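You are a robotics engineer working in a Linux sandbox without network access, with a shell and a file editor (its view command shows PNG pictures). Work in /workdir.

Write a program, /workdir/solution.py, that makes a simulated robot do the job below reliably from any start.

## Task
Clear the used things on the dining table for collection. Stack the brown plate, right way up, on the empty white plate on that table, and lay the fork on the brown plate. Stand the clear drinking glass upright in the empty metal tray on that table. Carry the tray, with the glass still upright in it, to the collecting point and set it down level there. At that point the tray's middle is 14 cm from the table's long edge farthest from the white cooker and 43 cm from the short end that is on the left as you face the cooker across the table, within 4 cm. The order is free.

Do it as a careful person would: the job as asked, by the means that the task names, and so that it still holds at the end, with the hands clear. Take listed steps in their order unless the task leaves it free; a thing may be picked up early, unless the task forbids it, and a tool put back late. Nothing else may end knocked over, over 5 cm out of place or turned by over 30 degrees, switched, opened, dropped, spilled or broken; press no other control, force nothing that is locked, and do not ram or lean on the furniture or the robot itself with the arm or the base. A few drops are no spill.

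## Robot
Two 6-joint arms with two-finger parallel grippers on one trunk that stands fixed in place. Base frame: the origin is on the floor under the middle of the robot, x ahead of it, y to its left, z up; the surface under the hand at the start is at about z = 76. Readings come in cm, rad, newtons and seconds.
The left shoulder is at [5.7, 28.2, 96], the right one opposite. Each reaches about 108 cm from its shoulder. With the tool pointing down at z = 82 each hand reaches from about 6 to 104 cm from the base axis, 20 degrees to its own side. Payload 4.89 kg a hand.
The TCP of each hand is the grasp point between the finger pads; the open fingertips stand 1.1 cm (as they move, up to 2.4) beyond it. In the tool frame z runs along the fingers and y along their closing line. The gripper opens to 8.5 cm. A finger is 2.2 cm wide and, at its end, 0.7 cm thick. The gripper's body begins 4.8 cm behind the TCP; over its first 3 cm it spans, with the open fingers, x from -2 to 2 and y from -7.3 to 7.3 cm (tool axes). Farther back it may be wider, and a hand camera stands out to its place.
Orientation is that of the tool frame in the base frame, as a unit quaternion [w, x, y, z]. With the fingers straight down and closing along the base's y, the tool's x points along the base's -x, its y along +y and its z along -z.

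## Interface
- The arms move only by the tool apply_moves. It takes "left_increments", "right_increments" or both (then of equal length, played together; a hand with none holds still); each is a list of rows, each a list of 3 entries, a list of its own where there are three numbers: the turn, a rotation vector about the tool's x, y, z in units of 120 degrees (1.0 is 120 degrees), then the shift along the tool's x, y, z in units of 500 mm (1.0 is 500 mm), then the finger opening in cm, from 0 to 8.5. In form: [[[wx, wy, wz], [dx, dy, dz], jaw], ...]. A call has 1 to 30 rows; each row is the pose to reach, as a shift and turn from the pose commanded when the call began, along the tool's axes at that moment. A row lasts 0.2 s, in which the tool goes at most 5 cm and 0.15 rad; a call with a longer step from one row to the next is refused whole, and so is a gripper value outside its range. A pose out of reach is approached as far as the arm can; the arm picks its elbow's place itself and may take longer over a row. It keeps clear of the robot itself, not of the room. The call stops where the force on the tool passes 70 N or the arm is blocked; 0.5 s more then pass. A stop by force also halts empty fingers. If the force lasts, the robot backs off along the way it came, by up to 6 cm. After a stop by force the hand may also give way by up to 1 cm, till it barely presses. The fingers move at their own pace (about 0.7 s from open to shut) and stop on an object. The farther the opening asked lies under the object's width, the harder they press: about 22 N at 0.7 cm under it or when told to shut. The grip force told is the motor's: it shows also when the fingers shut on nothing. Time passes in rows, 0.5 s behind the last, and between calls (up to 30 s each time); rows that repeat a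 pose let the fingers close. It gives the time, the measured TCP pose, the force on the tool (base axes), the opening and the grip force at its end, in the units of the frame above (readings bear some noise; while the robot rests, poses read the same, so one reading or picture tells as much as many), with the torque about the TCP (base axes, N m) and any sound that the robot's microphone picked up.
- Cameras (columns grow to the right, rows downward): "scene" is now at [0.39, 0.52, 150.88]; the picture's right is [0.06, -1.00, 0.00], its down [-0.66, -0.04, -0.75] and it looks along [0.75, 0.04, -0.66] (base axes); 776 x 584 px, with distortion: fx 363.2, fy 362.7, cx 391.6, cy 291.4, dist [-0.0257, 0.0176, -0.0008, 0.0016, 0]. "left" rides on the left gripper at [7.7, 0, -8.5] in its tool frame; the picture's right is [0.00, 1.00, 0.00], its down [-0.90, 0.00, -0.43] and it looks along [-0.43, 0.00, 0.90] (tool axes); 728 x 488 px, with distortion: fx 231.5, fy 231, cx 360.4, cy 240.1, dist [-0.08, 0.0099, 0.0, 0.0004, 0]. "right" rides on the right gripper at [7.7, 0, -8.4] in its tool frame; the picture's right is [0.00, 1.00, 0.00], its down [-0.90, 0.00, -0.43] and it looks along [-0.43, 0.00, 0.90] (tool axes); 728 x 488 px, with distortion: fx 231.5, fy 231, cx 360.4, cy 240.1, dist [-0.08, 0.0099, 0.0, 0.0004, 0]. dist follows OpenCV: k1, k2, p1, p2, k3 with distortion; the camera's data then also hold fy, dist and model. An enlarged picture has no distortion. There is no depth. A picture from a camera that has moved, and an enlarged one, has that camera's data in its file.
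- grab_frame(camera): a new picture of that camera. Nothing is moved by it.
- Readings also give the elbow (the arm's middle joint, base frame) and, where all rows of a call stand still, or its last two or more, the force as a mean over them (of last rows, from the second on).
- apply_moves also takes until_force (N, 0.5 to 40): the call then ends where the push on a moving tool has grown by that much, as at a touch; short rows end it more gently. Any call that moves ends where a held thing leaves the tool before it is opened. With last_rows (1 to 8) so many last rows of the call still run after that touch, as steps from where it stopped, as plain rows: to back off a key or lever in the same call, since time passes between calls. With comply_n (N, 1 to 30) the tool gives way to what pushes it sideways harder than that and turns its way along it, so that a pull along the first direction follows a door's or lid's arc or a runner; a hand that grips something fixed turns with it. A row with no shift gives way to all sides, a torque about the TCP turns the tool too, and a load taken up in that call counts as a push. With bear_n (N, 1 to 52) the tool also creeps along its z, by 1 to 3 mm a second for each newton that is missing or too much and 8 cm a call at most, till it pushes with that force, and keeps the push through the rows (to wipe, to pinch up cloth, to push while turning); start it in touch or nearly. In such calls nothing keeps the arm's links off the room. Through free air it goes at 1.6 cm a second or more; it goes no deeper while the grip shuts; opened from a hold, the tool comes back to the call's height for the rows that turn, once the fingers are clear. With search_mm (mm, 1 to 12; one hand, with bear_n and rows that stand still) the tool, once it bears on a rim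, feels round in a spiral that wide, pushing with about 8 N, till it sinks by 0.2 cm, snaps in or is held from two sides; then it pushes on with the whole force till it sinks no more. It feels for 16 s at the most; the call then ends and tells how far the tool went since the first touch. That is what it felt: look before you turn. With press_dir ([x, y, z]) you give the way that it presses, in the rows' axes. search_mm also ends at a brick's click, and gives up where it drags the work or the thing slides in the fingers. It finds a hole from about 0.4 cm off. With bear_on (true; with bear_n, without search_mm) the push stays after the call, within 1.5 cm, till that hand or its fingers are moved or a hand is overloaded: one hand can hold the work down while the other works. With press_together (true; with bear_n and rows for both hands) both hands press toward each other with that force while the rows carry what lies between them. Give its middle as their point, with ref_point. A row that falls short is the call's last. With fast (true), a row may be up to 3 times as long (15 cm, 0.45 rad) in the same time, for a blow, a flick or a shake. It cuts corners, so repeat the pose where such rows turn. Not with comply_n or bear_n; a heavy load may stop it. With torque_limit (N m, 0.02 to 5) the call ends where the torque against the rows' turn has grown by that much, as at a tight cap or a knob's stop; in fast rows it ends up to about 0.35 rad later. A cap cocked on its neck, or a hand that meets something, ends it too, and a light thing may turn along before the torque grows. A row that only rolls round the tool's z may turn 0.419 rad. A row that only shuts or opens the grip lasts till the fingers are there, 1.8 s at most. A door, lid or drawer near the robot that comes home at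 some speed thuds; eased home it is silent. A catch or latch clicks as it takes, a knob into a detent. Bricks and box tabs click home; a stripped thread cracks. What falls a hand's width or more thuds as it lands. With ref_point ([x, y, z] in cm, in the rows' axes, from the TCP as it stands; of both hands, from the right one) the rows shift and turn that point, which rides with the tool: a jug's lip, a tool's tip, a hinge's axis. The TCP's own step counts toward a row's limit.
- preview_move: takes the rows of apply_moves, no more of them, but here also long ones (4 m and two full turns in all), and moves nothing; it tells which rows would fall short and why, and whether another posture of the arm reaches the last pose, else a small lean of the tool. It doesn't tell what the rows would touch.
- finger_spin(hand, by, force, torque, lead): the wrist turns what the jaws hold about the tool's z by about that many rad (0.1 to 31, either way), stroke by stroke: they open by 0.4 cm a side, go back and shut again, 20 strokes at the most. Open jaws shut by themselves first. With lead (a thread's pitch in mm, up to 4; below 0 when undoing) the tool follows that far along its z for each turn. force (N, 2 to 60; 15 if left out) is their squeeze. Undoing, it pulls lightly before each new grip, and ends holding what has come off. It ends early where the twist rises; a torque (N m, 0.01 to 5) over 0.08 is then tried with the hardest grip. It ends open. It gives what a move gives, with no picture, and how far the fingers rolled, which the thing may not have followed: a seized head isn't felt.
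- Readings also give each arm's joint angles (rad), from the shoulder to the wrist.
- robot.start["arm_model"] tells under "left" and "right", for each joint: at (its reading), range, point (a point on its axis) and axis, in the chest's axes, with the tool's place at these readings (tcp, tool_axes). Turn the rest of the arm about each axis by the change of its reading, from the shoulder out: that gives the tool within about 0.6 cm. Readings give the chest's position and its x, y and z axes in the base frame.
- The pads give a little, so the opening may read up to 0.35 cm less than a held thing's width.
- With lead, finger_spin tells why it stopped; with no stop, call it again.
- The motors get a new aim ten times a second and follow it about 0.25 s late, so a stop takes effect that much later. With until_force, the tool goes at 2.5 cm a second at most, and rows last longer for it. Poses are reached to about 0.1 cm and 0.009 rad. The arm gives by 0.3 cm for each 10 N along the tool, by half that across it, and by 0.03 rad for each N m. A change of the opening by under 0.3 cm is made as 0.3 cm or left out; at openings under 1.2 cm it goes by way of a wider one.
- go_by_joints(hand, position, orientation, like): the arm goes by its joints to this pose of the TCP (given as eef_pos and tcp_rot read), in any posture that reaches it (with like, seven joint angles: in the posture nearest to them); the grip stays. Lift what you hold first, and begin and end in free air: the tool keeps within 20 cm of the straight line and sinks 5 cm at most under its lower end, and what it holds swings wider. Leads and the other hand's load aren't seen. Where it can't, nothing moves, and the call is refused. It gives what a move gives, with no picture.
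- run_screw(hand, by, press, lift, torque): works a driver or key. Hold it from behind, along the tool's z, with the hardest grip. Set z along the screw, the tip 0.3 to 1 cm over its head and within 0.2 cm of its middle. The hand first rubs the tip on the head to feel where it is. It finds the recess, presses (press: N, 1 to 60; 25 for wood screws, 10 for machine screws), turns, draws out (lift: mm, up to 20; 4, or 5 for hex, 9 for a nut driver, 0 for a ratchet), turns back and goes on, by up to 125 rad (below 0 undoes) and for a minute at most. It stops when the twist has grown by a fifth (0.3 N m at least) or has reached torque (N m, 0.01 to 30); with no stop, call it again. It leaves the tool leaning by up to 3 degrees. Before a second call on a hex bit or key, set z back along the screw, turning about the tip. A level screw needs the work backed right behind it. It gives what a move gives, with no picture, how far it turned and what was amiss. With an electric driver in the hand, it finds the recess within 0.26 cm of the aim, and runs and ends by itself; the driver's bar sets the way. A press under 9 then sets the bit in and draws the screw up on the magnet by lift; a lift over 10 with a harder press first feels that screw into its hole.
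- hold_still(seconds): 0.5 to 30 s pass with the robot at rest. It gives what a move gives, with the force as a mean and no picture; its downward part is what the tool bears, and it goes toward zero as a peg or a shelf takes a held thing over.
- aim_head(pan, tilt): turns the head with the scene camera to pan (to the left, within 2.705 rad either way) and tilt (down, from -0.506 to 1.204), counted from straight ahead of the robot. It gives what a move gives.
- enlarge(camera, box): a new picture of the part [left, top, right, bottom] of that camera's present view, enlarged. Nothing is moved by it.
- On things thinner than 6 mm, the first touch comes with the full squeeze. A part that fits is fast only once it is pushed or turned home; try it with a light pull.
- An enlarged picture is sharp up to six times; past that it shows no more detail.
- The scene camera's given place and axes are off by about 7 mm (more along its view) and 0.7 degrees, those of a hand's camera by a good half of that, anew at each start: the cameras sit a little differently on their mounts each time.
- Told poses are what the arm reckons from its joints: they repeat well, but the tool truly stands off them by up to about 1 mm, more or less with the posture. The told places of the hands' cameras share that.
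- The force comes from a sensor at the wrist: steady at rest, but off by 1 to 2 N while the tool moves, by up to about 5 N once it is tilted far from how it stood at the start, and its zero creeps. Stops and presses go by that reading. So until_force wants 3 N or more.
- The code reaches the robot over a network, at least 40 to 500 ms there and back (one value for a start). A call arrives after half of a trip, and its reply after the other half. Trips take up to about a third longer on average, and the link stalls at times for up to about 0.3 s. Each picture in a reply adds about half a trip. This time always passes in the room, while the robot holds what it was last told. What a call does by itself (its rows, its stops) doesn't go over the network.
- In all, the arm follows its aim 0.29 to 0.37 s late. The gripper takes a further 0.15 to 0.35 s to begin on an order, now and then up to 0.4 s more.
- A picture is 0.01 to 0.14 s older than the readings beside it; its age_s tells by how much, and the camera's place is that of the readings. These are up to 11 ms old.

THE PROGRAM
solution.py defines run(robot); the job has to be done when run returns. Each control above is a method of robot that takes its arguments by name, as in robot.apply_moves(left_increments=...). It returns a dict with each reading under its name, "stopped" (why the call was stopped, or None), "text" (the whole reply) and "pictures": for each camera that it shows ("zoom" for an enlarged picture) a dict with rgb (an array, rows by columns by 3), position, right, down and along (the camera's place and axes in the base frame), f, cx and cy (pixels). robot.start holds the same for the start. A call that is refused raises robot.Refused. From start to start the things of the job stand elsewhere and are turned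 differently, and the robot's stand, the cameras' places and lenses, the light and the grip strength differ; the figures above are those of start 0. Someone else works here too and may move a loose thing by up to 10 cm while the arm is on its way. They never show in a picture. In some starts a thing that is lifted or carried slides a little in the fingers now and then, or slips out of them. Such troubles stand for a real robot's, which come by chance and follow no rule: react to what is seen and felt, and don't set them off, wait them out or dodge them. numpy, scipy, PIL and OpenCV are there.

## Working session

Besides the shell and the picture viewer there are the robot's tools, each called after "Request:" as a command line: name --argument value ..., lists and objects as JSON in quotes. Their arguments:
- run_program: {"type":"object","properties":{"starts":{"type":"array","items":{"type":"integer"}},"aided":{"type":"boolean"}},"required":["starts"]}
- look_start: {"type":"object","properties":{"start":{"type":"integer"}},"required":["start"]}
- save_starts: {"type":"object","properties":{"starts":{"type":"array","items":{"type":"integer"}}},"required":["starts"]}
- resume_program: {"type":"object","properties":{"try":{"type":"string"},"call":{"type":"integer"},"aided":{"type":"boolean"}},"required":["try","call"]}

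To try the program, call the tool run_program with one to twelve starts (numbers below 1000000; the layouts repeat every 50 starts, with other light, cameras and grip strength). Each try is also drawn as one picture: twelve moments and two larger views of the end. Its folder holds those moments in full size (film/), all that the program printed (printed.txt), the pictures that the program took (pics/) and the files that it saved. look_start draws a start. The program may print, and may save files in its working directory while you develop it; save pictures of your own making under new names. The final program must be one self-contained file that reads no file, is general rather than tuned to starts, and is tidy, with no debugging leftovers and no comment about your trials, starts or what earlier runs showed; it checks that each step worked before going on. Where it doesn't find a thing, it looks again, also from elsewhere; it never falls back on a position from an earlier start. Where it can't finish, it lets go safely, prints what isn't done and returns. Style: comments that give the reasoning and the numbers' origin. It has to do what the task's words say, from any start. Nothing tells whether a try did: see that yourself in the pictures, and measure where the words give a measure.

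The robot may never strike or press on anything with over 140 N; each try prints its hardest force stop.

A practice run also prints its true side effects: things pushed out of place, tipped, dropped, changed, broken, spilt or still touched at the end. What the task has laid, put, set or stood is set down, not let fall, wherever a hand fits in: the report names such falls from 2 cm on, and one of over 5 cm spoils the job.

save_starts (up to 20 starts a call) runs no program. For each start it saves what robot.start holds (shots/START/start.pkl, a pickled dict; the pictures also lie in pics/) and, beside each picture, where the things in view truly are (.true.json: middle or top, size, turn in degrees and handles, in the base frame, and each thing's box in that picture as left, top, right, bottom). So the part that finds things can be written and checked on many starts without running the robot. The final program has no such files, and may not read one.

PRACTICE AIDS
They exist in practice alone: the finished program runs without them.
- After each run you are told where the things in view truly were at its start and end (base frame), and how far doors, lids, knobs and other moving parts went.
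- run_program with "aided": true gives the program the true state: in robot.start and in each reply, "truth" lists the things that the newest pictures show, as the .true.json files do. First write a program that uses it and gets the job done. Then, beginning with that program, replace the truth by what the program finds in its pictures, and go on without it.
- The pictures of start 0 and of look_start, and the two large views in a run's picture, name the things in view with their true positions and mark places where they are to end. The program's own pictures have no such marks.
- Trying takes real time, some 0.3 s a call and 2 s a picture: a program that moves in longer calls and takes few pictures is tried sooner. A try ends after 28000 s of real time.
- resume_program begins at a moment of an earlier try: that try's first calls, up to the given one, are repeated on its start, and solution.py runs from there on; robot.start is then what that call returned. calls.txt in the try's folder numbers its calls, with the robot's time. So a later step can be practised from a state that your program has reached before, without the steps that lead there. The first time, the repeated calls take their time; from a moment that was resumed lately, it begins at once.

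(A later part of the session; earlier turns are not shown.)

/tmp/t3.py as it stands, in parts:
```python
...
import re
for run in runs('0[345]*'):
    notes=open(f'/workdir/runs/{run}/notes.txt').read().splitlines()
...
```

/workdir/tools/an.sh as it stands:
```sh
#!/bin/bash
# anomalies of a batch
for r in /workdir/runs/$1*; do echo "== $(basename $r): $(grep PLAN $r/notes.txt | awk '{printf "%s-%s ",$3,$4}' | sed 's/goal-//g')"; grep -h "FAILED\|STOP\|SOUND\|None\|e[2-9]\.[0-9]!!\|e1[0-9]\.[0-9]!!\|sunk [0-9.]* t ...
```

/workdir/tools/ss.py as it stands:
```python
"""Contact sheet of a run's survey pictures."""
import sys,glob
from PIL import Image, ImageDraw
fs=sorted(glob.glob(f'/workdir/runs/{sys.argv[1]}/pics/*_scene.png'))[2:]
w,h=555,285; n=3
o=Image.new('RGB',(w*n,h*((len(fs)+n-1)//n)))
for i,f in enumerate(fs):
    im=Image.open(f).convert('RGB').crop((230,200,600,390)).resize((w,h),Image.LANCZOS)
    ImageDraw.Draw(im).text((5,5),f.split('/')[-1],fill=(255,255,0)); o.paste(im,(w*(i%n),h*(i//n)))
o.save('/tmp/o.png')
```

```bash
cd /workdir; tools/an.sh 059 8; cut -c1-250 runs/059_start545/notes.txt | sed 's/,76\.0//g; s/brown([^ ]* white([^ ]* //; s/ | .*//; s/fork([^)]*)e[0-9.!]* //' | grep -v "take True\|carry True\|sunk\|close \|none\|set_down True" | sed -n 5,60p; sed -i "s/runs('0\[345\]\*')/runs('059*')/" /tmp/t3.py; python3 /tmp/t3.py; python3 tools/ss.py 059_start545
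```

```text
== 059_start513: brown fork seat-tray pull-tray glass tray napkin 
== 059_start521: brown fork seat-tray aside-glass seat-tray pull-tray glass tray napkin 
[122]   STOP stopped in row 10 (left hand): the held thing left the tool; the commanded pose is now the measured one
== 059_start527: brown fork aside-glass fork pull-tray glass tray 
== 059_start528: brown fork seat-tray aside-glass seat-tray pull-tray glass tray napkin 
== 059_start533: brown fork seat-tray pull-tray glass tray tray napkin 
[140]   carry FAILED gap 0.00 F [-1.1, 0.8, 3.7] h3.0
[141]   STOP stopped in row 1 (right hand): the held thing left the tool; the commanded pose is now the measured one
== 059_start534: brown fork seat-tray aside-glass seat-tray pull-tray pull-tray glass glass tray napkin 
[159]   approach FAILED
== 059_start542: brown fork aside-glass fork fork seat-tray pull-tray glass tray napkin 
[73]   approach FAILED
== 059_start543: brown fork seat-tray aside-glass seat-tray pull-tray glass tray napkin 
== 059_start545: brown fork pull-tray aside-glass pull-tray glass tray fork fork napkin 
[70] SURVEY 8s glass(80.1,-3.0)e0.2 forkNone 
[72]  SEARCH left glass(80.1,-3.0)e0.2 forkNone 
[74]  SEARCH left glass(80.1,-3.0)e0.2 forkNone 
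[101] SURVEY 8s glass(67.0,12.8)e0.2 forkNone 
[103]  SEARCH left glass(67.0,12.8)e0.2 forkNone 
[105]  SEARCH left glass(67.0,12.8)e0.2 forkNone 
[124]   STOP stopped in row 17 (left hand): the held thing left the tool; the commanded pose is now the measured one
[137] SURVEY 8s glass(67.0,12.8)e0.2 forkNone 
== 059_start549: brown fork seat-tray aside-glass seat-tray pull-tray glass tray napkin 
== 059_start577: brown fork aside-glass fork pull-tray glass tray 
== 059_start592: brown fork aside-glass fork seat-tray pull-tray glass tray tray napkin 
[60]   sunk 1.5 true 2.1
[162]   STOP stopped in row 7 (left hand): the held thing left the tool; the commanded pose is now the measured one
[162]   carry FAILED gap 0.00 F [0.7, -0.4, -0.1] h3.0
[36]   held (77.7,22.9,80.4)e0.8!! exp (78.0,23.3,80.4)e0.5 true z [79.4, 84.3] br0.49
[39]   held (92.3,26.7,80.1)e0.7 exp (91.0,25.9,80.1)e0.9!! true z [79.3, 83.8] br0.59
[50] SURVEY 8s tray(78.5,-27.4 y-23)e0.1 glass(80.1,-3.0)e0.2 napkin(70.2,-48.3 y6)e0.2
[50] PLAN goal fork left lean 0 to (90.4,25.8) turn 30 1s
[70] SURVEY 8s tray(78.5,-27.4 y-23)e0.1 glass(80.1,-3.0)e0.2 forkNone napkin(70.2,-48.3 y6)e0.2
[72]  SEARCH left tray(78.5,-27.4 y-23)e0.1 glass(80.1,-3.0)e0.2 forkNone napkin(70.2,-48.3 y6)e0.2
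[74]  SEARCH left tray(78.5,-27.4 y-23)e0.1 glass(80.1,-3.0)e0.2 forkNone napkin(70.2,-48.3 y6)e0.2
[76]  SEARCH left tray(78.5,-27.4 y-23)e0.1 glass(80.1,-3.0)e0.2 napkin(70.2,-48.3 y6)e0.2
[78]  SEARCH right tray(78.5,-27.4 y-23)e0.1 glass(80.1,-3.0)e0.2 napkin(70.2,-48.3 y6)e0.2
[79]  SEARCH right tray(78.5,-27.4 y-23)e0.1 glass(80.1,-3.0)e0.2 napkin(70.2,-48.3 y6)e0.2
[80]  SEARCH right tray(78.5,-27.4 y-23)e0.1 glass(80.1,-3.0)e0.2 napkin(70.2,-48.3 y6)e0.2
[81] PLAN pull tray left lean 43 to (82.5,-17.9) turn -0 0s
[81] PLAN aside glass left lean 15 to (67.0,12.7) turn -0 7s
[101] SURVEY 8s tray(78.5,-27.4 y-23)e0.1 glass(67.0,12.8)e0.2 forkNone napkin(70.2,-48.3 y6)e0.2
[103]  SEARCH left tray(78.5,-27.4 y-23)e0.1 glass(67.0,12.8)e0.2 forkNone napkin(70.2,-48.3 y6)e0.2
[105]  SEARCH left tray(78.5,-27.4 y-23)e0.1 glass(67.0,12.8)e0.2 forkNone napkin(70.2,-48.3 y6)e0.2
[107]  SEARCH left tray(78.5,-27.4 y-23)e0.1 glass(67.0,12.8)e0.2 napkin(70.2,-48.3 y6)e0.2
[109]  SEARCH right tray(78.5,-27.4 y-23)e0.1 glass(67.0,12.8)e0.2 napkin(70.2,-48.3 y6)e0.2
[110]  SEARCH right tray(78.5,-27.4 y-23)e0.1 glass(67.0,12.8)e0.2 napkin(70.2,-48.3 y6)e0.2
[111]  SEARCH right tray(78.5,-27.4 y-23)e0.1 glass(67.0,12.8)e0.2 napkin(70.2,-48.3 y6)e0.2
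[112] PLAN pull tray left lean 31 to (82.5,-17.9) turn 0 0s
[124]   STOP stopped in row 17 (left hand): the held thing left the tool; the commanded pose is now the measured one
[129]   pulled gap 0.28 F [-0.6, 0.6, 0.3] to go 0.6
[137] SURVEY 8s tray(82.2,-18.5 y-24)e0.1 glass(67.0,12.8)e0.2 forkNone napkin(73.3,-44.3 y6)e1.2!!
[139]  SEARCH left tray(82.2,-18.5 y-24)e0.1 glass(67.0,12.8)e0.2 forkNone napkin(73.3,-44.3 y6)e1.2!!
[141]  SEARCH left tray(82.2,-18.5 y-24)e0.1 glass(67.0,12.8)e0.2 forkNone napkin(73.3,-44.3 y6)e1.2!!
[143]  SEARCH left tray(82.2,-18.5 y-24)e0.1 glass(67.0,12.8)e0.2 napkin(73.3,-44.3 y6)e1.2!!
[145]  SEARCH right tray(82.2,-18.5 y-24)e0.1 glass(67.0,12.8)e0.2 napkin(73.3,-44.3 y6)e1.2!!
[146]  SEARCH right tray(82.2,-18.5 y-24)e0.1 glass(67.0,12.8)e0.2 napkin(73.3,-44.3 y6)e1.2!!
[147]  SEARCH right tray(82.2,-18.5 y-24)e0.1 glass(67.0,12.8)e0.2 napkin(73.3,-44.3 y6)e1.2!!
[148] PLAN goal glass right lean 15 to (82.2,-18.5) turn 0 1s
[170] SURVEY 7s tray(82.2,-18.5 y-24)e0.1 glass(82.3,-18.7,76.4)e0.2 forkNone napkin(73.3,-44.3 y6)e1.2!!
[172]  SEARCH left tray(82.2,-18.5 y-24)e0.1 glass(82.3,-18.7,76.4)e0.2 forkNone napkin(73.3,-44.3 y6)e1.2!!
[174]  SEARCH left tray(82.2,-18.5 y-24)e0.1 glass(82.3,-18.7,76.4)e0.2 forkNone napkin(73.3,-44.3 y6)e1.2!!
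[176]  SEARCH left tray(82.2,-18.5 y-24)e0.1 glass(82.3,-18.7,76.4)e0.2 napkin(73.3,-44.3 y6)e1.2!!
[178]  SEARCH right tray(82.2,-18.5 y-24)e0.1 glass(82.3,-18.7,76.4)e0.2 napkin(73.3,-44.3 y6)e1.2!!
[179]  SEARCH right tray(82.2,-18.5 y-24)e0.1 glass(82.3,-18.7,76.4)e0.2 napkin(73.3,-44.3 y6)e1.2!!
[180]  SEARCH right tray(82.2,-18.5 y-24)e0.1 glass(82.3,-18.7,76.4)e0.2 napkin(73.3,-44.3 y6)e1.2!!
[181] PLAN goal tray right lean 8 to (67.0,21.7) turn -66 0s
[199] SURVEY 7s tray(67.1,21.7 y-90)e0.1 glass(67.2,21.6,76.4)e0.2 forkNone napkin(73.3,-44.3 y6)e1.2!!
[201]  SEARCH left tray(67.1,21.7 y-90)e0.1 glass(67.2,21.6,76.4)e0.2 napkin(73.3,-44.3 y6)e1.2!!
[202]  SEARCH left tray(67.1,21.7 y-90)e0.1 glass(67.2,21.6,76.4)e0.2 napkin(73.3,-44.3 y6)e1.2!!
[203]  SEARCH left tray(67.1,21.7 y-90)e0.1 glass(67.2,21.6,76.4)e0.2 napkin(73.3,-44.3 y6)e1.2!!
[205]  SEARCH right tray(67.1,21.7 y-90)e0.1 glass(67.2,21.6,76.4)e0.2 napkin(73.3,-44.3 y6)e1.2!!
[206]  SEARCH right tray(67.1,21.7 y-90)e0.1 glass(67.2,21.6,76.4)e0.2 napkin(73.3,-44.3 y6)e1.2!!
[207]  SEARCH right tray(67.1,21.7 y-90)e0.1 glass(67.2,21.6,76.4)e0.2 napkin(73.3,-44.3 y6)e1.2!!
[208] PLAN goal fork left lean 0 to (90.5,25.8) turn 3 2s
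[212]   approach FAILED
[218] SURVEY 8s tray(67.1,21.7 y-90)e0.1 glass(67.2,21.6,76.4)e0.2 forkNone napkin(73.3,-44.3 y6)e1.2!!
[220]  SEARCH left tray(67.1,21.7 y-90)e0.1 glass(67.2,21.6,76.4)e0.2 napkin(73.3,-44.3 y6)e1.2!!
[221]  SEARCH left tray(67.1,21.7 y-90)e0.1 glass(67.2,21.6,76.4)e0.2 napkin(73.3,-44.3 y6)e1.2!!
[222]  SEARCH left tray(67.1,21.7 y-90)e0.1 glass(67.2,21.6,76.4)e0.2 napkin(73.3,-44.3 y6)e1.2!!
[224]  SEARCH right tray(67.1,21.7 y-90)e0.1 glass(67.2,21.6,76.4)e0.2 napkin(73.3,-44.3 y6)e1.2!!
[225]  SEARCH right tray(67.1,21.7 y-90)e0.1 glass(67.2,21.6,76.4)e0.2 napkin(73.3,-44.3 y6)e1.2!!
[226]  SEARCH right tray(67.1,21.7 y-90)e0.1 glass(67.2,21.6,76.4)e0.2 napkin(73.3,-44.3 y6)e1.2!!
[227] PLAN goal fork left lean 0 to (90.5,25.8) turn 3 2s
059/513    corner in tray [12.4  0.9] yaw  63 pin [-5.7 -2.9] bear 45 moved 4.5  3.4cm:20N/43 9.4cm:3N/44
059/521    corner in tray [12.   2.1] yaw  70 pin [-6.3 -2.4] bear 45 moved 5.1  3.4cm:25N/43 6.9cm:1N/43 8.9cm:1N/44
059/527    corner in tray [8.1 7.8] yaw  67 pin [-5.9 -2.7] bear 45 moved 2.5  3.5cm:21N/44 9.7cm:0N/43
059/528    corner in tray [12.5  0.3] yaw  64 pin [-5.6 -2.9] bear 45 moved 4.5  3.4cm:21N/44 9.5cm:0N/44
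059/533    corner in tray [0.5 7.8] yaw  63 pin [-5.8 -3.1] bear 45 moved 4.1  3.5cm:25N/42 9.8cm:1N/44
059/534    corner in tray [12.1  0.7] yaw  65 pin [-6.1 -2.9] bear 45 moved 6.0 STILL 3.5cm:23N/44 7.0cm:62N/44 6.7cm:0N/45
059/534    corner in tray [12.9  1.2] yaw  65 pin [-5.3 -2.5] bear 45 moved 0.0  8.0cm:1N/45
059/542    corner in tray [12.3  0.4] yaw  65 pin [-5.9 -2.8] bear 45 moved 2.5  3.5cm:26N/43 9.8cm:0N/43
059/543    corner in tray [12.4  0.3] yaw  64 pin [-5.7 -2.9] bear 45 moved 4.9  3.2cm:27N/43 9.7cm:1N/45
059/545    corner in tray [5.3 6.2] yaw  74 pin [-7.7 -2.5] bear 45 moved 5.1  4.5cm:17N/43 7.9cm:2N/47 9.8cm:0N/47
059/549    corner in tray [12.5  0.7] yaw  63 pin [-5.6 -2.9] bear 45 moved 2.4  3.3cm:28N/43 9.6cm:1N/44
059/577    corner in tray [7.6 7.6] yaw  67 pin [-6.1 -2.7] bear 45 moved 2.0  3.5cm:21N/42 9.9cm:1N/45
059/592    corner in tray [12.   0.7] yaw  65 pin [-6.1 -2.9] bear 45 moved 5.2  3.5cm:25N/43 10.0cm:1N/44
```

View /tmp/o.png

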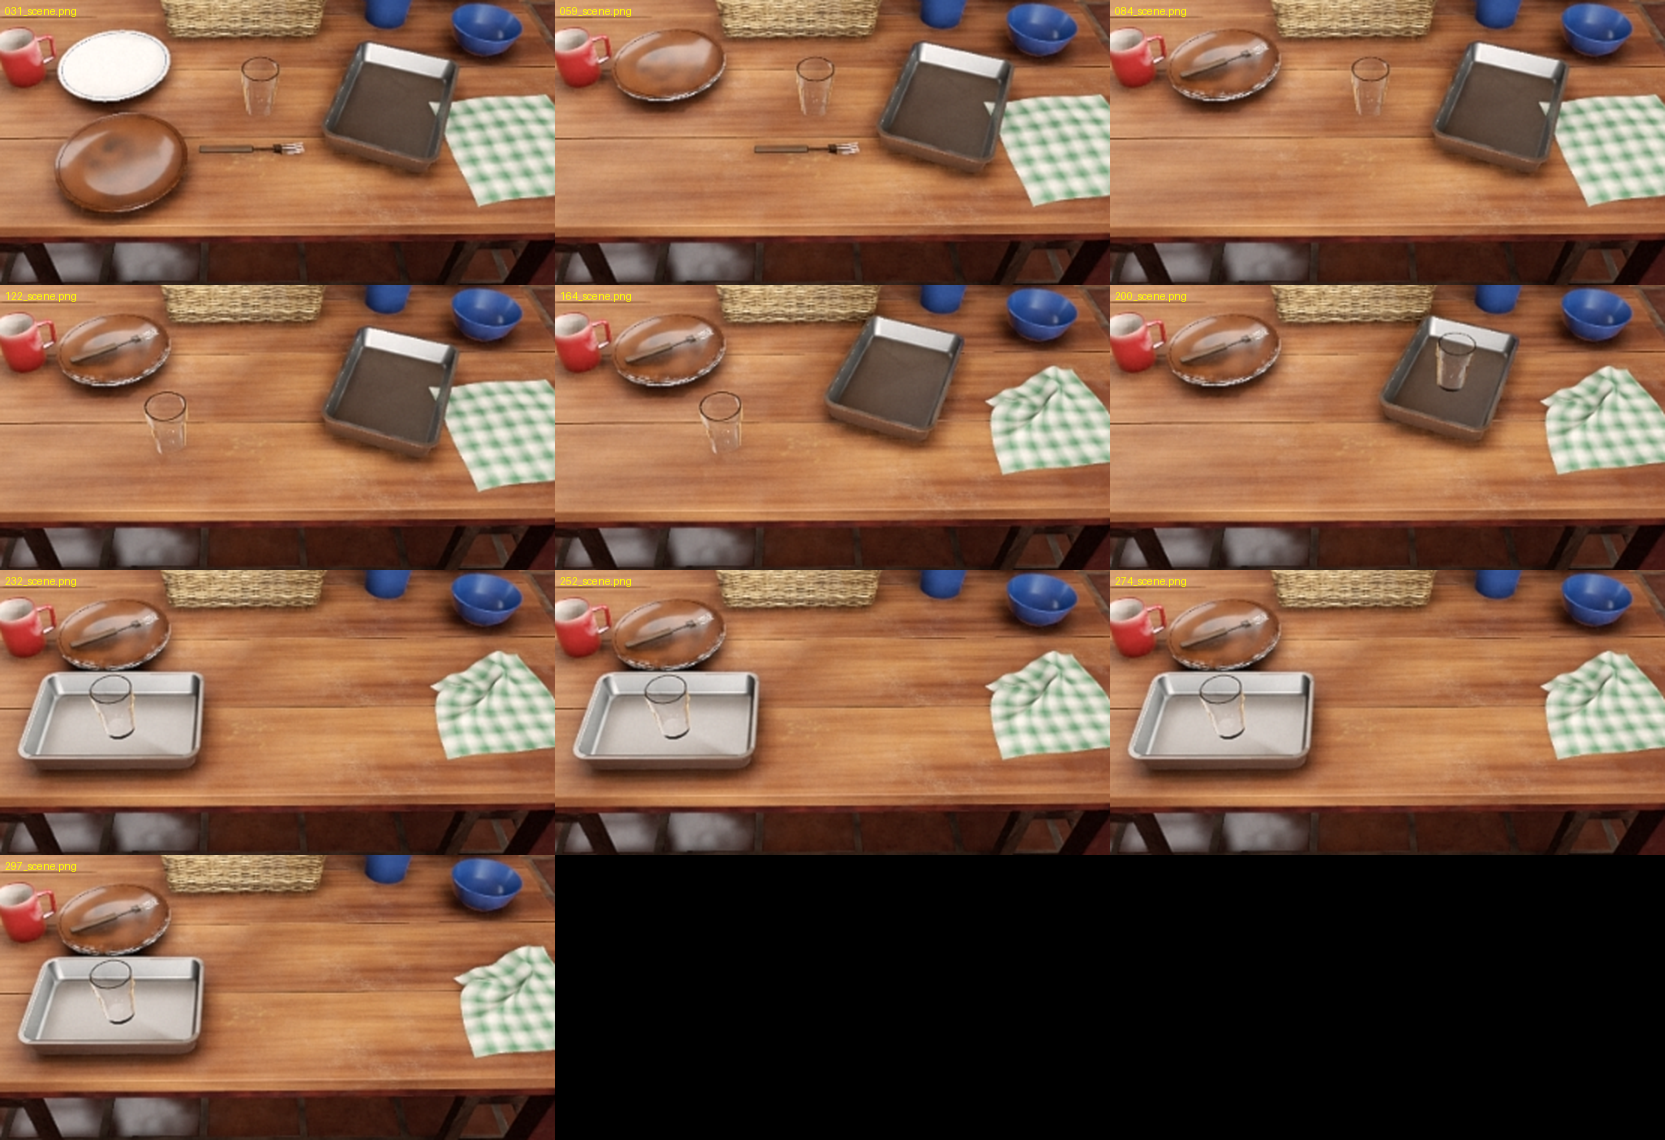

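```bash
cd /workdir && ls && cat build.sh && wc -l src/* && ls runs | tail -20
```

```text
__pycache__
build.sh
dev
pics
runs
shots
solution.py
src
start0
tools
view
#!/bin/bash
cd /workdir
S="src/a_geometry.py src/b_arm.py src/c1_match.py src/c2_eyes.py src/d_plan.py src/e_job.py"
case $1 in
 dev) cat $S dev/logger.py $2 > solution.py;;
 final) cat $S > solution.py;;
esac
python3 -m py_compile solution.py && wc -l solution.py; python3 -m pyflakes solution.py 2>/dev/null | head; date
  157 src/a_geometry.py
  180 src/b_arm.py
  309 src/c1_match.py
  208 src/c2_eyes.py
  349 src/d_plan.py
  363 src/e_job.py
 1566 total
051_start777777
052_start777777
053_start777777
054_start777777
055_start777777
056_start777777
057_start777777
058_start777777
059_start513
059_start521
059_start527
059_start528
059_start533
059_start534
059_start542
059_start543
059_start545
059_start549
059_start577
059_start592
```

```bash
cd /workdir && cat src/e_job.py
```

```text
# ---------------------------------------------------------------------------- the job

WORDS = {"glass": "the glass does not stand upright in the tray",
         "brown": "the brown plate is not stacked on the white plate",
         "fork": "the fork does not lie on the brown plate",
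         "tray": "the tray is not at the collecting point",
         "napkin": "the napkin is not back in its place"}
WAITS_FOR = {"fork": "brown", "tray": "glass", "napkin": "tray"}
# The kinds of move, and how often each is tried for a thing before the program gives up.
ATTEMPTS = {"goal": 10, "stopover": 3, "seat": 7, "pull": 6, "aside": 4, "nudge": 2, "tow": 2}


def open_steps(world):
    """The steps that the world doesn't show as done, in the order in which they are taken: the
    glass first, for it is tall and easily upset; the tray late, for its place may be taken."""
    def within(name, other, cm):
        return name in world and other in world and apart(world[name], world[other]) < cm

    done = {"glass": rests("glass", world),
            "brown": within("brown", "white", 2.5),     # farther off it would ride on the rim
            "fork": within("fork", "brown", 4.5),
            # For these two, half of what the task allows.
            "tray": "tray" in world and apart(world["tray"], collecting_point(world)) < 2.0,
            "napkin": "napkin's place" not in world
                      or "napkin" in world and moved("napkin", world["napkin"], world["napkin's place"]) < 2.5}
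    return [name for name in done if not done[name]]


def parking(arm):
    """Out of the head camera's way and 36 cm over the table, clear of all that stands on it."""
    return shift(58, 46 * arm.sign, 112) @ DOWN


class Job:
    def __init__(self, robot):
        self.link = Link(robot)
        self.arms = [Arm(self.link, "left"), Arm(self.link, "right")]
        self.eyes = Eyes(self.link, self.arms)
        self.world = {}
        self.earlier = None     # the last survey before the glass fell over, if it does
        self.attempts = Counter()
        self.failed = []        # TCP poses of grasps that came to nothing
        self.doubted = {}       # where the survey had put things that the close look didn't confirm

    def run(self):
        self.get_bearings()
        while "corner" in self.world:
            self.look()
            plan = self.choose()
            if plan is None:
                break
            self.carry_out(plan)

    # ------------------------------------------------------------------------ looking

    def tour(self):
        """Lead each hand over the middle of the table, and stop with it turned three ways."""
        for arm in self.arms:
            for y, yaw in ((12, 90), (16, 0), (16, -90)):
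                arm.follow([level(69, y * arm.sign, 107, yaw * arm.sign) @ DOWN])
                yield arm.side
            arm.follow([parking(arm)])

    def get_bearings(self):
        for arm in self.arms:
            arm.follow([parking(arm)])
        self.link.call("aim_head", pan=0.0, tilt=0.8)       # the table in the middle of the picture
        self.eyes.calibrate([(side, self.eyes.frame(side)) for side in self.tour()])
        left = self.arms[0]
        for x, y in ((0, 0), (-8, 14), (8, -14), (8, 14)):
            left.follow([shift(x, y) @ parking(left)])
            corner = self.eyes.corner(left.side)
            if corner is not None:
                self.world["corner"] = corner
                break
        left.follow([parking(left)])

    def look(self):
        """Survey the table; the hand cameras search for what the head camera doesn't show."""
        world, last = self.world, self.world.get("glass")
        view = self.eyes.survey(world)
        if any(name not in world for name in THINGS):
            for side in self.tour():
                self.eyes.search(side, world)
        if last is not None and ("glass" not in world or moved("glass", world["glass"], last) > 2.5):
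            check_fallen(Change(view, self.earlier), world, last)
        if self.earlier is None or "glass" in world and upright(world["glass"]):
            self.earlier = view

    # ------------------------------------------------------------------------ choosing

    def ready(self):
        """The open steps that wait for no other, and whose things have been found."""
        world, todo = self.world, open_steps(self.world)
        return [name for name in todo if WAITS_FOR.get(name) not in todo and name in world
                and self.attempts["goal", name] < ATTEMPTS["goal"]
                and (name not in RESTS_ON or RESTS_ON[name].below in world)]

    def freeing(self):
        """The tray is freed while it is empty, and with as much room as can be made for that."""
        return ([("goal", name) for name in self.ready() if name in ("brown", "fork")]
                + [("pull", "tray"), ("seat", "tray")])

    def choose(self):
        """The next plan; None when all is done or nothing more can be done."""
        world, ready = self.world, self.ready()
        stages = [[("goal", name) for name in ready] + [("stopover", name) for name in ready if name in THINGS]]
        if ready and caught_corner(world) is not None:
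            # A tow comes late, for it takes the tray towards the other things and may hem them in.
            nudge = [("nudge", "tray")] if "fork" in ready else []
            stages[:0] = [self.freeing() + [("aside", "glass")] + nudge, [("tow", "tray")]]
        # A way higher than the tray's rim asks for is the last resort: what slips there falls far.
        for stage, ceiling in product(stages, (TRAY_H + 2.5, 30)):
            for kind, name in stage:
                plan = self.plan(kind, name, world, ceiling)
                if plan:
                    self.attempts[kind, name] += 1
                    return plan
        return None

    def plan(self, kind, name, world, ceiling):
        if self.attempts[kind, name] >= ATTEMPTS[kind]:
            return None
        if name == "napkin":
            return make_slide(world, self.arms)
        if kind in ("pull", "seat", "nudge", "tow"):
            corner = caught_corner(world)
            if rests("glass", world):
                return None
            if kind == "pull":
                return make_pull(world, self.arms, corner)[1]
            if kind == "nudge":
                ends = nudges(world)
            else:
                ends = seats(world, self.arms, corner) if kind == "seat" else tows(corner)
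                ends += [(cost, pose @ turn("z", 180)) for cost, pose in ends]
            return make_plan(name, world, self.arms, ends, self.failed, ceiling, hook=corner)
        if kind == "aside":     # only if the freeing could go on but for this thing
            rest = {other: pose for other, pose in world.items() if other != name}
            if name not in world or not any(self.plan(*step, rest, ceiling) for step in self.freeing()):
                return None
        ends = goals(name, world) if kind == "goal" else stopovers(name, world)
        return make_plan(name, world, self.arms, ends, self.failed, ceiling)

    # ------------------------------------------------------------------------ acting

    def carry_out(self, plan):
        arm = plan.arm
        if plan.name == "tray" and "napkin" in self.world:
            self.world.setdefault("napkin's place", self.world["napkin"])
        if self.approach(plan):
            if plan.name == "napkin":
                self.slide(plan)
            else:
                (self.pull if plan.pin else self.move)(plan)
                self.let_go(plan)
        self.park(arm)

    def travel(self, arm, target, jaw):
        """Bring the empty hand to target, evenly in its joints, in an arch where things are near."""
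        obstacles = Obstacles(self.world)
        start, end = arm.joints, arm.solve(target)
        share = np.linspace(0, 1, int(np.abs(end - start).max() / 0.1) + 3)[1:-1]
        even = start + share[:, None] * (end - start)
        most, best = -np.inf, None
        for arch in (0, 4, 8, 14):
            path = [shift(z=arch * np.sin(np.pi * s) ** 0.5) @ arm.frames(q)[3] for s, q in zip(share, even)]
            postures = [arm.solve(pose) for pose in path] if arch else even
            if all(q is not None for q in postures):
                room = min(obstacles.room(arm, q, OPEN) for q in postures)
                if room > most + 0.3:
                    most, best = room, path
                if room > 3:
                    break
        arm.jaw = jaw
        return arm.follow(best + [target], step=4.5, swing=8.0) and arm.reached(target)

    def park(self, arm):
        arm.follow([shift(z=HOVER) @ arm.pose], step=2.5)
        self.travel(arm, parking(arm), OPEN)

    def come_near(self, arm, name, tcp):
        """Go to the pose of the last look. The way down is guarded: things may have been moved."""
        near, hover = backed_off(name, tcp)
        return self.travel(arm, hover, HANDLING[name].jaw) and arm.follow([near], step=0.5, until_force=8)

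    def approach(self, plan):
        """Bring the hand near the thing, and see that this is still where the survey had it."""
        name, surveyed = plan.name, self.world[plan.name]
        if not self.come_near(plan.arm, name, surveyed @ plan.grip):
            self.failed.append(surveyed @ plan.grip)
            return False
        if not upright(surveyed):
            return True         # a lying glass shows well enough only to the survey
        seen = self.eyes.close(name, self.world, plan.arm.side)
        if seen is not None and name in SMALL and moved(name, seen, surveyed) < 2.5:
            self.world[name] = seen
            return True
        if seen is not None and moved(name, seen, surveyed) < 1.5:
            return True         # the survey measured it better, with no hand in the way
        if name in self.doubted and moved(name, self.doubted[name], surveyed) < 1.0:
            return True         # two surveys agree, and they have the better view
        self.doubted[name] = surveyed
        self.world[name] = surveyed if seen is None else seen
        return False

    def take(self, plan):
        """Close in, stopping at any touch, and shut the fingers. The opening tells what they hold."""
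        arm, tcp = plan.arm, self.world[plan.name] @ plan.grip
        arm.follow([tcp @ shift(z=-3), tcp], step=0.5, until_force=6)
        if arm.reached(tcp, 0.6):
            arm.set_jaw(0.0)
            least, most = HANDLING[plan.name].held
            if least <= arm.gap <= most:
                return True
        self.failed.append(tcp)
        return False

    def track(self, plan):
        """Keep the thing in the hand, and what rides on it, up to date in the world."""
        change = plan.arm.pose @ inv(plan.hold) @ inv(self.world[plan.name])
        for name in load_of(plan.name, self.world):
            self.world[name] = change @ self.world[name]

    def move(self, plan):
        """Take the thing to its goal. If it can't be set down there, bring it back."""
        arm, start = plan.arm, self.world[plan.name]
        way = route(plan, self.world)[1]
        if way is None or not self.take(plan):
            return
        arm.follow([shift(z=min(plan.lift, 1.5)) @ arm.pose, way[0] @ plan.hold], step=1.2, swing=3.0)
        self.track(plan)
        if not (self.carry(plan, way) and self.set_down(plan)) and plan.held:
            plan.goal = start
            if not (self.carry(plan, route(plan, self.world)[1]) and self.set_down(plan)) and plan.held:
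                arm.lower()

    def carry(self, plan, way, detours=2):
        """Go along the way to over the goal. At the top of its climb, which lies just ahead of the
        rim to be crossed, and at its end, see if grip and aim still hold."""
        if way is None:
            return False
        arm, heights = plan.arm, np.array([pose[2, 3] for pose in way])
        top = np.argmax(heights > heights.max() - 0.1)
        for leg in (way[:top + 1], way[top:]):
            if not plan.held:
                return False
            went = arm.follow([pose @ plan.hold for pose in leg], step=2.2, swing=5.0)
            self.track(plan)
            if not (went and plan.held and arm.reached(leg[-1] @ plan.hold)):
                return False
            self.check_grip(plan)
            self.check_goal(plan)
            if apart(plan.goal, way[-1]) > 0.5:
                return detours > 0 and self.carry(plan, route(plan, self.world)[1], detours - 1)
        return True

    def check_grip(self, plan):
        """The glass may have slid down between the pads, and a plate may have swivelled there."""
        if plan.name == "glass":
            slide = shift(z=self.eyes.sunk_glass(plan.arm.side, self.world["glass"]))
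            plan.hold, plan.grip = slide @ plan.hold, slide @ plan.grip
        elif plan.name == "brown":
            aside = plan.arm.pose[:3, 0] @ self.eyes.shifted_plate(self.world["brown"])
            swivel = turn("y", -np.degrees(aside / PLATE_R))
            plan.hold, plan.grip = plan.hold @ swivel, plan.grip @ swivel
        self.track(plan)

    def check_goal(self, plan):
        """What the thing is to go on may have been moved. A small part of its size doesn't matter."""
        seen = self.eyes.close(plan.below, self.world) if plan.below else None
        if seen is not None:
            rest = RESTS_ON[plan.name]
            if moved(plan.below, seen, self.world[plan.below]) > 0.25 * min(rest.half):
                self.world[plan.below] = seen
                plan.goal = level(*place(seen, (0, 0, rest.rise)), yaw_of(plan.goal))

    def set_down(self, plan):
        """Lower the thing till it is felt to stand, slowly for the last 1.5 cm. If it meets
        something much too early, a rim say, lift it again."""
        arm, tcp, before = plan.arm, plan.release, plan.arm.pose
        over = plan.goal @ plan.hold
        over[2, 3] = before[2, 3]
        # A plate's far edge comes down first, and the plate has to be pressed round in the pads.
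        force = 9 if plan.name == "brown" else 4
        arm.follow([over, shift(z=1.5) @ tcp], step=0.5, swing=2.0, until_force=force)
        if arm.pose[2, 3] > tcp[2, 3] + 3.0:
            arm.follow([before], step=1.0)
            return False
        if plan.name == "brown":
            arm.touch(tcp, force)
        elif plan.held:
            arm.lower()
        self.track(plan)
        return True

    def let_go(self, plan):
        """Open and back out along the fingers. Shut empty fingers stay shut: after a slip they
        may be inside the thing."""
        arm = plan.arm
        if arm.holding and plan.name == "brown":
            # Just wide enough, and rising so that the lower finger stays off what lies below.
            arm.set_jaw(1.5, arm.pose @ shift(y=-0.55))
        elif arm.holding:
            arm.set_jaw(HANDLING[plan.name].jaw)
        arm.follow([backed_off(plan.name, arm.pose)[0]], step=0.8)

    def pull(self, plan):
        """Pull the tray off the napkin's corner while the other hand holds the napkin down."""
        arm, (other, pin) = plan.arm, plan.pin
        if not self.take(plan):
            return
        seated = shift(z=plan.lift) @ arm.pose
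        arm.follow([seated], step=0.5)
        slack = np.array(arm.reading("force"))
        if self.come_near(other, "pin", pin) and other.touch(shift(z=-1) @ pin, 5):
            # The corner comes out at up to 30 N; the finger's 45 N keep the cloth from following.
            other.play([other.pose] * 6, bear_n=45, bear_on=True)
            # A pull that unloads the outer pad passes for a lost grip; the opening tells better.
            for _ in range(3):
                if arm.follow([shift(z=plan.lift) @ plan.goal @ plan.hold], step=0.3) or not plan.held:
                    break
            if np.linalg.norm((arm.reading("force") - slack)[:2]) > 8:
                # Still hooked. About half the way is stretch; going back farther rumples the cloth.
                arm.follow([blend(seated, arm.pose, 0.55)], step=0.3)
        other.follow([shift(z=3) @ other.pose], step=1.0)
        self.track(plan)
        arm.lower()
        self.park(other)

    def slide(self, plan):
        """Slide the napkin back to its place under two fingertips that press lightly."""
        arm, napkin = plan.arm, self.world["napkin"]
        if arm.touch(shift(z=-1) @ napkin @ plan.grip, 4):
            start, end = arm.pose, plan.goal @ inv(napkin) @ arm.pose
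            shares = np.r_[0, 0, np.linspace(0, 1, 24), 1]
            arm.play([blend(start, end, share) for share in shares], bear_n=5)
            self.world["napkin"] = plan.goal

    def abandon(self):
        """Put down whatever is held, and lift the hands off."""
        for arm in self.arms:
            if arm.holding:
                arm.lower()
                arm.set_jaw(min(arm.gap + 1.5, OPEN))
            arm.follow([arm.pose @ shift(z=-5), shift(z=HOVER) @ arm.pose @ shift(z=-5)], step=1.0)


def run(robot):
    job = Job(robot)
    try:
        job.run()
    except robot.Refused as refusal:
        print("The robot refused a move:", refusal)
        with suppress(robot.Refused):
            job.abandon()
    left_over = open_steps(job.world)
    for name in left_over:
        print("Not done:", WORDS[name])
    if not left_over:
        print("Done.")
```

```bash
cd /workdir && ./build.sh final && python3 tools/lint.py; cp solution.py /tmp/final_060.py; rm -rf /tmp/src_060; cp -r src /tmp/src_060; cat src/a_geometry.py src/b_arm.py
```

```text
1566 solution.py
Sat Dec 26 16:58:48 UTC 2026
"""Clear the dining table: glass into the tray, brown plate onto the white one, fork onto the
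brown plate, tray to the collecting point.

The program repeats one cycle: survey the table with the head camera, choose a step that is
still open, measure its thing from close by, move it, and survey again. So every step is checked,
and a thing that was moved, has slipped or has fallen over is simply taken up where it now is.
If the tray stands on a corner of the napkin, it is freed from that first, and the napkin is slid
back at the end.

Lengths are in cm and angles in degrees (joints: rad). A pose is a 4 x 4 matrix in the base frame.
"""
from collections import Counter
from contextlib import suppress
from dataclasses import dataclass
from itertools import product

import cv2
import numpy as np
from scipy.ndimage import map_coordinates, maximum_filter, maximum_filter1d, uniform_filter1d
from scipy.optimize import least_squares, minimize
from scipy.spatial import cKDTree
from scipy.spatial.transform import Rotation

TABLE_Z = 76.0              # given height of the surface under the hands
FROM_LONG_EDGE = 14.0       # the collecting point, as the task words it
FROM_LEFT_END = 43.0
OPEN = 8.5                  # widest opening of the fingers


# ---------------------------------------------------------------------------- poses

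def shift(x=0.0, y=0.0, z=0.0):
    pose = np.eye(4)
    pose[:3, 3] = x, y, z
    return pose


def turn(axis, degrees):
    i, j = {"x": (1, 2), "y": (2, 0), "z": (0, 1)}[axis]
    c, s = np.cos(np.radians(degrees)), np.sin(np.radians(degrees))
    pose = np.eye(4)
    pose[i, i], pose[i, j], pose[j, i], pose[j, j] = c, -s, s, c
    return pose


def spin(rotvec):
    pose = np.eye(4)
    pose[:3, :3] = cv2.Rodrigues(np.array(rotvec, float))[0]
    return pose


def rotvec(pose):
    return Rotation.from_matrix(pose[:3, :3]).as_rotvec()


def inv(pose):
    return np.linalg.inv(pose)


def place(pose, points):
    """Points given in the frame of pose, in the base frame."""
    return np.asarray(points, float) @ pose[:3, :3].T + pose[:3, 3]


def level(x, y, z, yaw=0.0):
    return shift(x, y, z) @ turn("z", yaw)


def yaw_of(pose):
    return np.degrees(np.arctan2(pose[1, 0], pose[0, 0]))


def upright(pose):
    return pose[2, 2] > 0.7


def apart(a, b):
    """Distance between two poses as seen from above."""
    return np.linalg.norm(a[:2, 3] - b[:2, 3])


def blend(a, b, share):
    pose = a @ spin(share * rotvec(inv(a) @ b))
    pose[:3, 3] = a[:3, 3] + share * (b[:3, 3] - a[:3, 3])
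    return pose


DOWN = turn("y", 180)       # fingers straight down, hand camera on the side of -x


def leaning(degrees):
    """Fingers down and leaning towards +x by that much; they close along y."""
    return turn("y", -degrees) @ DOWN


# ---------------------------------------------------------------------------- the things
# Each has its origin under its middle; the tray's length and the fork's tines lie along +x.

PLATE_R, PLATE_H = 11.0, 2.6        # rim of either plate
GLASS_R, GLASS_H = 3.3, 9.5
GLASS_WALL = (0, 7), (2.4, GLASS_R)     # heights and radii of its taper; above that it is straight
TRAY_L, TRAY_W, TRAY_H = 28.0, 19.0, 4.5
TRAY_FLOOR = 0.4
NAPKIN = 24.0                       # a square, lying open beside the tray or partly under it
FORK_L = 18.2
THINGS = ("brown", "white", "tray", "glass", "fork")     # the plates go by their colours
SMALL = ("glass", "fork")           # these show best to a hand's camera
# A glass that has fallen over, in a level frame under its middle with x towards its rim.
FALLEN = shift(-GLASS_H / 2, 0, 2.4) @ turn("y", 83)


@dataclass(frozen=True)
class Rest:
    below: str          # what a thing is to end on
    rise: float         # how much higher than that its foot is then
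    half: tuple         # half extent of the box round that one's middle in which it lies on it


RESTS_ON = {
    "glass": Rest("tray", TRAY_FLOOR, (TRAY_L / 2 - 2.5, TRAY_W / 2 - 2.5)),
    "brown": Rest("white", 0.9, (5, 5)),        # nested, rim over rim
    "fork": Rest("brown", 1.7, (7, 7)),         # its ends bridge the dish
}


def circle(radius, z, count=None):
    angle = np.linspace(0, 2 * np.pi, count or int(2 * np.pi * radius) + 1, endpoint=False)
    return np.stack([radius * np.cos(angle), radius * np.sin(angle), np.full_like(angle, z)], 1)


def rounded_box(length, width, corner, z, count=96):
    """Evenly spaced points round a rectangle with rounded corners."""
    arc = circle(corner, z, 64) @ turn("z", 180 / 64)[:3, :3].T
    arc[:, :2] += np.sign(arc[:, :2]) * [length / 2 - corner, width / 2 - corner]
    loop = np.vstack([arc, arc[:1]])
    along = np.r_[0, np.cumsum(np.linalg.norm(np.diff(loop, axis=0), axis=1))]
    at = np.linspace(0, along[-1], count, endpoint=False)
    return np.stack([np.interp(at, along, loop[:, k]) for k in range(3)], 1)


def grid(xs, ys, z=0.0):
    return np.array([(x, y, z) for x in xs for y in ys], float)


_DISH = np.vstack([circle(r, np.interp(r, [6.0, PLATE_R], [0.2, PLATE_H]))
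                   for r in np.linspace(1, PLATE_R, 9)])
# Points about 1 cm apart on each thing's surface, for keeping clear of it.
SURFACE = {
    "brown": _DISH,
    "white": _DISH,
    "glass": np.vstack([circle(np.interp(z, *GLASS_WALL), z) for z in np.linspace(0, GLASS_H, 9)]),
    "tray": np.vstack([rounded_box(TRAY_L - 0.3 * d, TRAY_W - 0.3 * d, 1.5, TRAY_H - d)
                       for d in np.linspace(0, TRAY_H, 5)]
                      + [grid(np.arange(-12, 13, 1.5), np.arange(-7.5, 8, 1.5), TRAY_FLOOR)]),
    "fork": np.vstack([grid(np.linspace(-FORK_L / 2, FORK_L / 2, 19), [-0.7, 0.7], z)
                       for z in (0.0, 0.8)]),
}


# ---------------------------------------------------------------------------- the arms

def fingertip(jaw):
    """How far the fingertips stand beyond the TCP: they ride on links 5.75 cm long, which
    gives the stated 1.1 cm when open and 2.4 cm when shut."""
    return np.sqrt(5.75 ** 2 - (jaw / 2 - 0.55) ** 2) - 3.3


def gripper_balls(jaw):
    """The gripper and its camera as balls (x, y, z, radius) in the tool frame."""
    tip, half = fingertip(jaw), jaw / 2
    knuckle = (5.55 + 0.65 * (jaw / OPEN) ** 0.5, -6.4 - 2.4 * jaw / OPEN)
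    outline = np.array([(half + 0.35, tip - 0.35, 0.35), (half + 0.6, tip - 3.0, 0.6),
                        (half + 2.55, tip - 5.1, 0.6), (*knuckle, 0.6)])
    inner_link = np.linspace((half + 1.2, tip - 4.4, 1.0), (2.2, -6.0, 1.2), 4)
    side = np.vstack([np.linspace(a, b, 4) for a, b in zip(outline, outline[1:])] + [inner_link])
    balls = [(x, sign * y, z, r) for y, z, r in side for sign in (-1, 1) for x in (-0.75, 0.75)]
    balls += [(0, y, -6.8, 2.0) for y in (-2.5, 0, 2.5)]
    balls += [(0, 0, z, 4.2) for z in (-10.5, -14, -17.5, -21, -24.2, -26.5)]
    balls += [(8.2, 0, -9.7, 2.9)]
    return np.array(balls)


class Arm:
    """One arm: its kinematics (a UR type, solved in closed form with the elbow up) and moves."""

    def __init__(self, link, side):
        self.link, self.side = link, side
        self.sign = 1 if side == "left" else -1
        self.jaw = OPEN
        model = link.state["arm_model"][side]
        point, axis = np.array(model["point"]), np.array(model["axis"])
        self.limits = np.array(model["range"])[[0, 1, 3, 4, 5, 6]]
        self.base = point[0] + link.state["chest position"]

        def across(vector, direction):
            return np.linalg.norm(np.cross(vector, direction))

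        self.upper = across(point[3] - point[1], axis[1])
        self.fore = across(point[4] - point[3], axis[1])
        self.sideways = (point[5] - point[0]) @ axis[1]
        self.wrist = across(point[6] - point[5], axis[6])
        self.tool = across(np.array(model["tcp"]) - point[5], axis[5])

    def reading(self, name):
        return self.link.state[f"{self.side}_{name}"]

    @property
    def pose(self):
        w, x, y, z = self.reading("tcp_rot")
        return shift(*self.reading("eef_pos")) @ spin(Rotation.from_quat([x, y, z, w]).as_rotvec())

    @property
    def joints(self):
        return np.array(self.reading("joint angles"))[[0, 1, 3, 4, 5, 6]]

    @property
    def gap(self):
        return self.reading("finger_gap")

    @property
    def holding(self):
        """Told to shut, and kept apart by something; the thinnest is the tray's 0.3 cm wall."""
        return self.jaw == 0 and self.gap > 0.15

    def frames(self, q):
        """Poses of the shoulder, elbow, first wrist joint and TCP at the joint angles q."""
        q = np.degrees(q)
        shoulder = shift(*self.base) @ turn("z", -self.sign * q[0]) @ turn("y", q[1])
        elbow = shoulder @ shift(z=self.upper) @ turn("y", q[2])
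        wrist = elbow @ shift(0, self.sideways, self.fore) @ turn("y", -q[3])
        tool = (wrist @ shift(x=self.wrist) @ turn("x", self.sign * (q[4] - 90))
                @ shift(z=-self.tool) @ turn("z", self.sign * q[5]) @ DOWN)
        return shoulder, elbow, wrist, tool

    def solve(self, pose):
        """Joint angles for a TCP pose, or None. The arm stays 1 cm short of full stretch, 0.12 rad
        off the joints' ends and 21 degrees off the wrist's singular posture, and a low wrist
        stays 19 cm ahead of the shoulder, clear of the robot's platform."""
        x, z = pose[:3, 0], pose[:3, 2]
        centre = pose[:3, 3] - self.tool * z - self.base
        distance = np.hypot(centre[0], centre[1])
        if distance < 2 * abs(self.sideways):
            return None
        pan = np.arctan2(centre[1], centre[0]) - np.arcsin(self.sideways / distance)
        ahead = np.array([np.cos(pan), np.sin(pan), 0])
        left = np.array([-ahead[1], ahead[0], 0])
        if abs(z @ left) > 0.93:
            return None
        axis = np.cross(z, left)
        axis /= np.linalg.norm(axis)
        wrist = centre - self.wrist * axis
        out, up = wrist @ ahead, wrist[2]
        a, b = self.upper, self.fore
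        if np.hypot(out, up) > a + b - 1.0 or (wrist[0] < 19 and up < 0):
            return None
        elbow = np.arccos((out ** 2 + up ** 2 - a * a - b * b) / (2 * a * b))
        lift = np.arctan2(out, up) - np.arctan2(b * np.sin(elbow), a + b * np.cos(elbow))
        pitch = np.arctan2(-axis[2], axis @ ahead)
        roll = np.arctan2(np.cross(axis, x) @ z, -axis @ x)
        q = np.array([-self.sign * pan, lift, elbow, lift + elbow - pitch,
                      np.pi / 2 + self.sign * np.arcsin(z @ left), self.sign * roll])
        inside = (q > self.limits[:, 0] + 0.12) & (q < self.limits[:, 1] - 0.12)
        return q if inside.all() else None

    def balls(self, q, jaw):
        """The whole arm as balls (x, y, z, radius) in the base frame."""
        shoulder, elbow, wrist, tool = self.frames(q)
        balls = gripper_balls(jaw)
        balls[:, :3] = place(tool, balls[:, :3])
        s = self.sideways
        for frame, start, end, radius in ((wrist, (-2, 0, 0), (self.wrist, 0, 0), 4.3),
                                          (wrist, (0, 0, 0), (0, -1.1 * s, 0), 4.3),
                                          (elbow, (0, 0, 0), (0, 0, self.fore), 5.0),
                                          (elbow, (0, 0, 0), (0, 1.1 * s, 0), 6.5),
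                                          (shoulder, (0, s, 0), (0, s, self.upper), 6.5)):
            count = int(np.linalg.norm(np.subtract(end, start)) / 3.5) + 2
            centres = place(frame, np.linspace(start, end, count))
            balls = np.vstack([balls, np.c_[centres, np.full(count, radius)]])
        return balls

    def play(self, poses, **options):
        """One row of apply_moves for each pose: turns in units of 120 degrees, shifts of 50 cm.
        False if the robot ended the call early."""
        here = inv(self.pose)
        rows = [[(rotvec(here @ pose) / np.radians(120)).tolist(),
                 ((here @ pose)[:3, 3] / 50).tolist(), float(self.jaw)] for pose in poses]
        return not self.link.call("apply_moves", **{self.side + "_increments": rows}, **options)["stopped"]

    def follow(self, corners, step=4.0, swing=7.0, **guard):
        """Go through the poses at up to step cm and swing degrees a row, with a gentle start
        and stop. False if the robot ended the move early."""
        corners = [self.pose] + list(corners)
        lengths = [max(np.linalg.norm(b[:3, 3] - a[:3, 3]) / step,
                       np.degrees(np.linalg.norm(rotvec(inv(a) @ b))) / swing, 1e-3)
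                   for a, b in zip(corners, corners[1:])]
        along = np.r_[0, np.cumsum(lengths)]
        count = int(np.ceil(along[-1]))
        if count > 28:                                  # a call has 30 rows at most
            middle = np.interp(min(27, count / 2), along, range(len(corners)))
            k = int(middle)
            stop = blend(corners[k], corners[k + 1], middle - k)
            return (self.follow(corners[1:k + 1] + [stop], step, swing, **guard)
                    and self.follow(corners[k + 1:], step, swing, **guard))
        pace = np.ones(1) if count == 1 else np.r_[0.3, 0.7, np.ones(count - 2), 0.7, 0.3]
        at = np.interp(np.cumsum(pace) / pace.sum() * along[-1], along, range(len(corners)))
        index = np.minimum(at.astype(int), len(corners) - 2)
        poses = [blend(corners[k], corners[k + 1], a - k) for k, a in zip(index, at)]
        return self.play(poses, **guard)

    def reached(self, pose, within=1.0):
        return np.linalg.norm((self.pose - pose)[:3, 3]) < within

    def touch(self, pose, force):
        """Creep towards pose; True if something pushed back with that force on the way."""
        return not self.follow([pose], step=0.35, swing=2.0, until_force=force)

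    def lower(self):
        """Straight down till what is held stands on something."""
        self.touch(shift(z=TABLE_Z - self.pose[2, 3]) @ self.pose, 4)

    def set_jaw(self, jaw, pose=None):
        """Open or shut the fingers, and wait the second that they take to start and arrive."""
        self.jaw = jaw
        self.play([self.pose if pose is None else pose] * 5)


class Link:
    """The robot's controls, and its newest readings."""

    def __init__(self, robot):
        self.robot = robot
        self.state = dict(robot.start)

    def call(self, control, **arguments):
        reply = getattr(self.robot, control)(**arguments)
        self.state.update(reply)
        return reply
```

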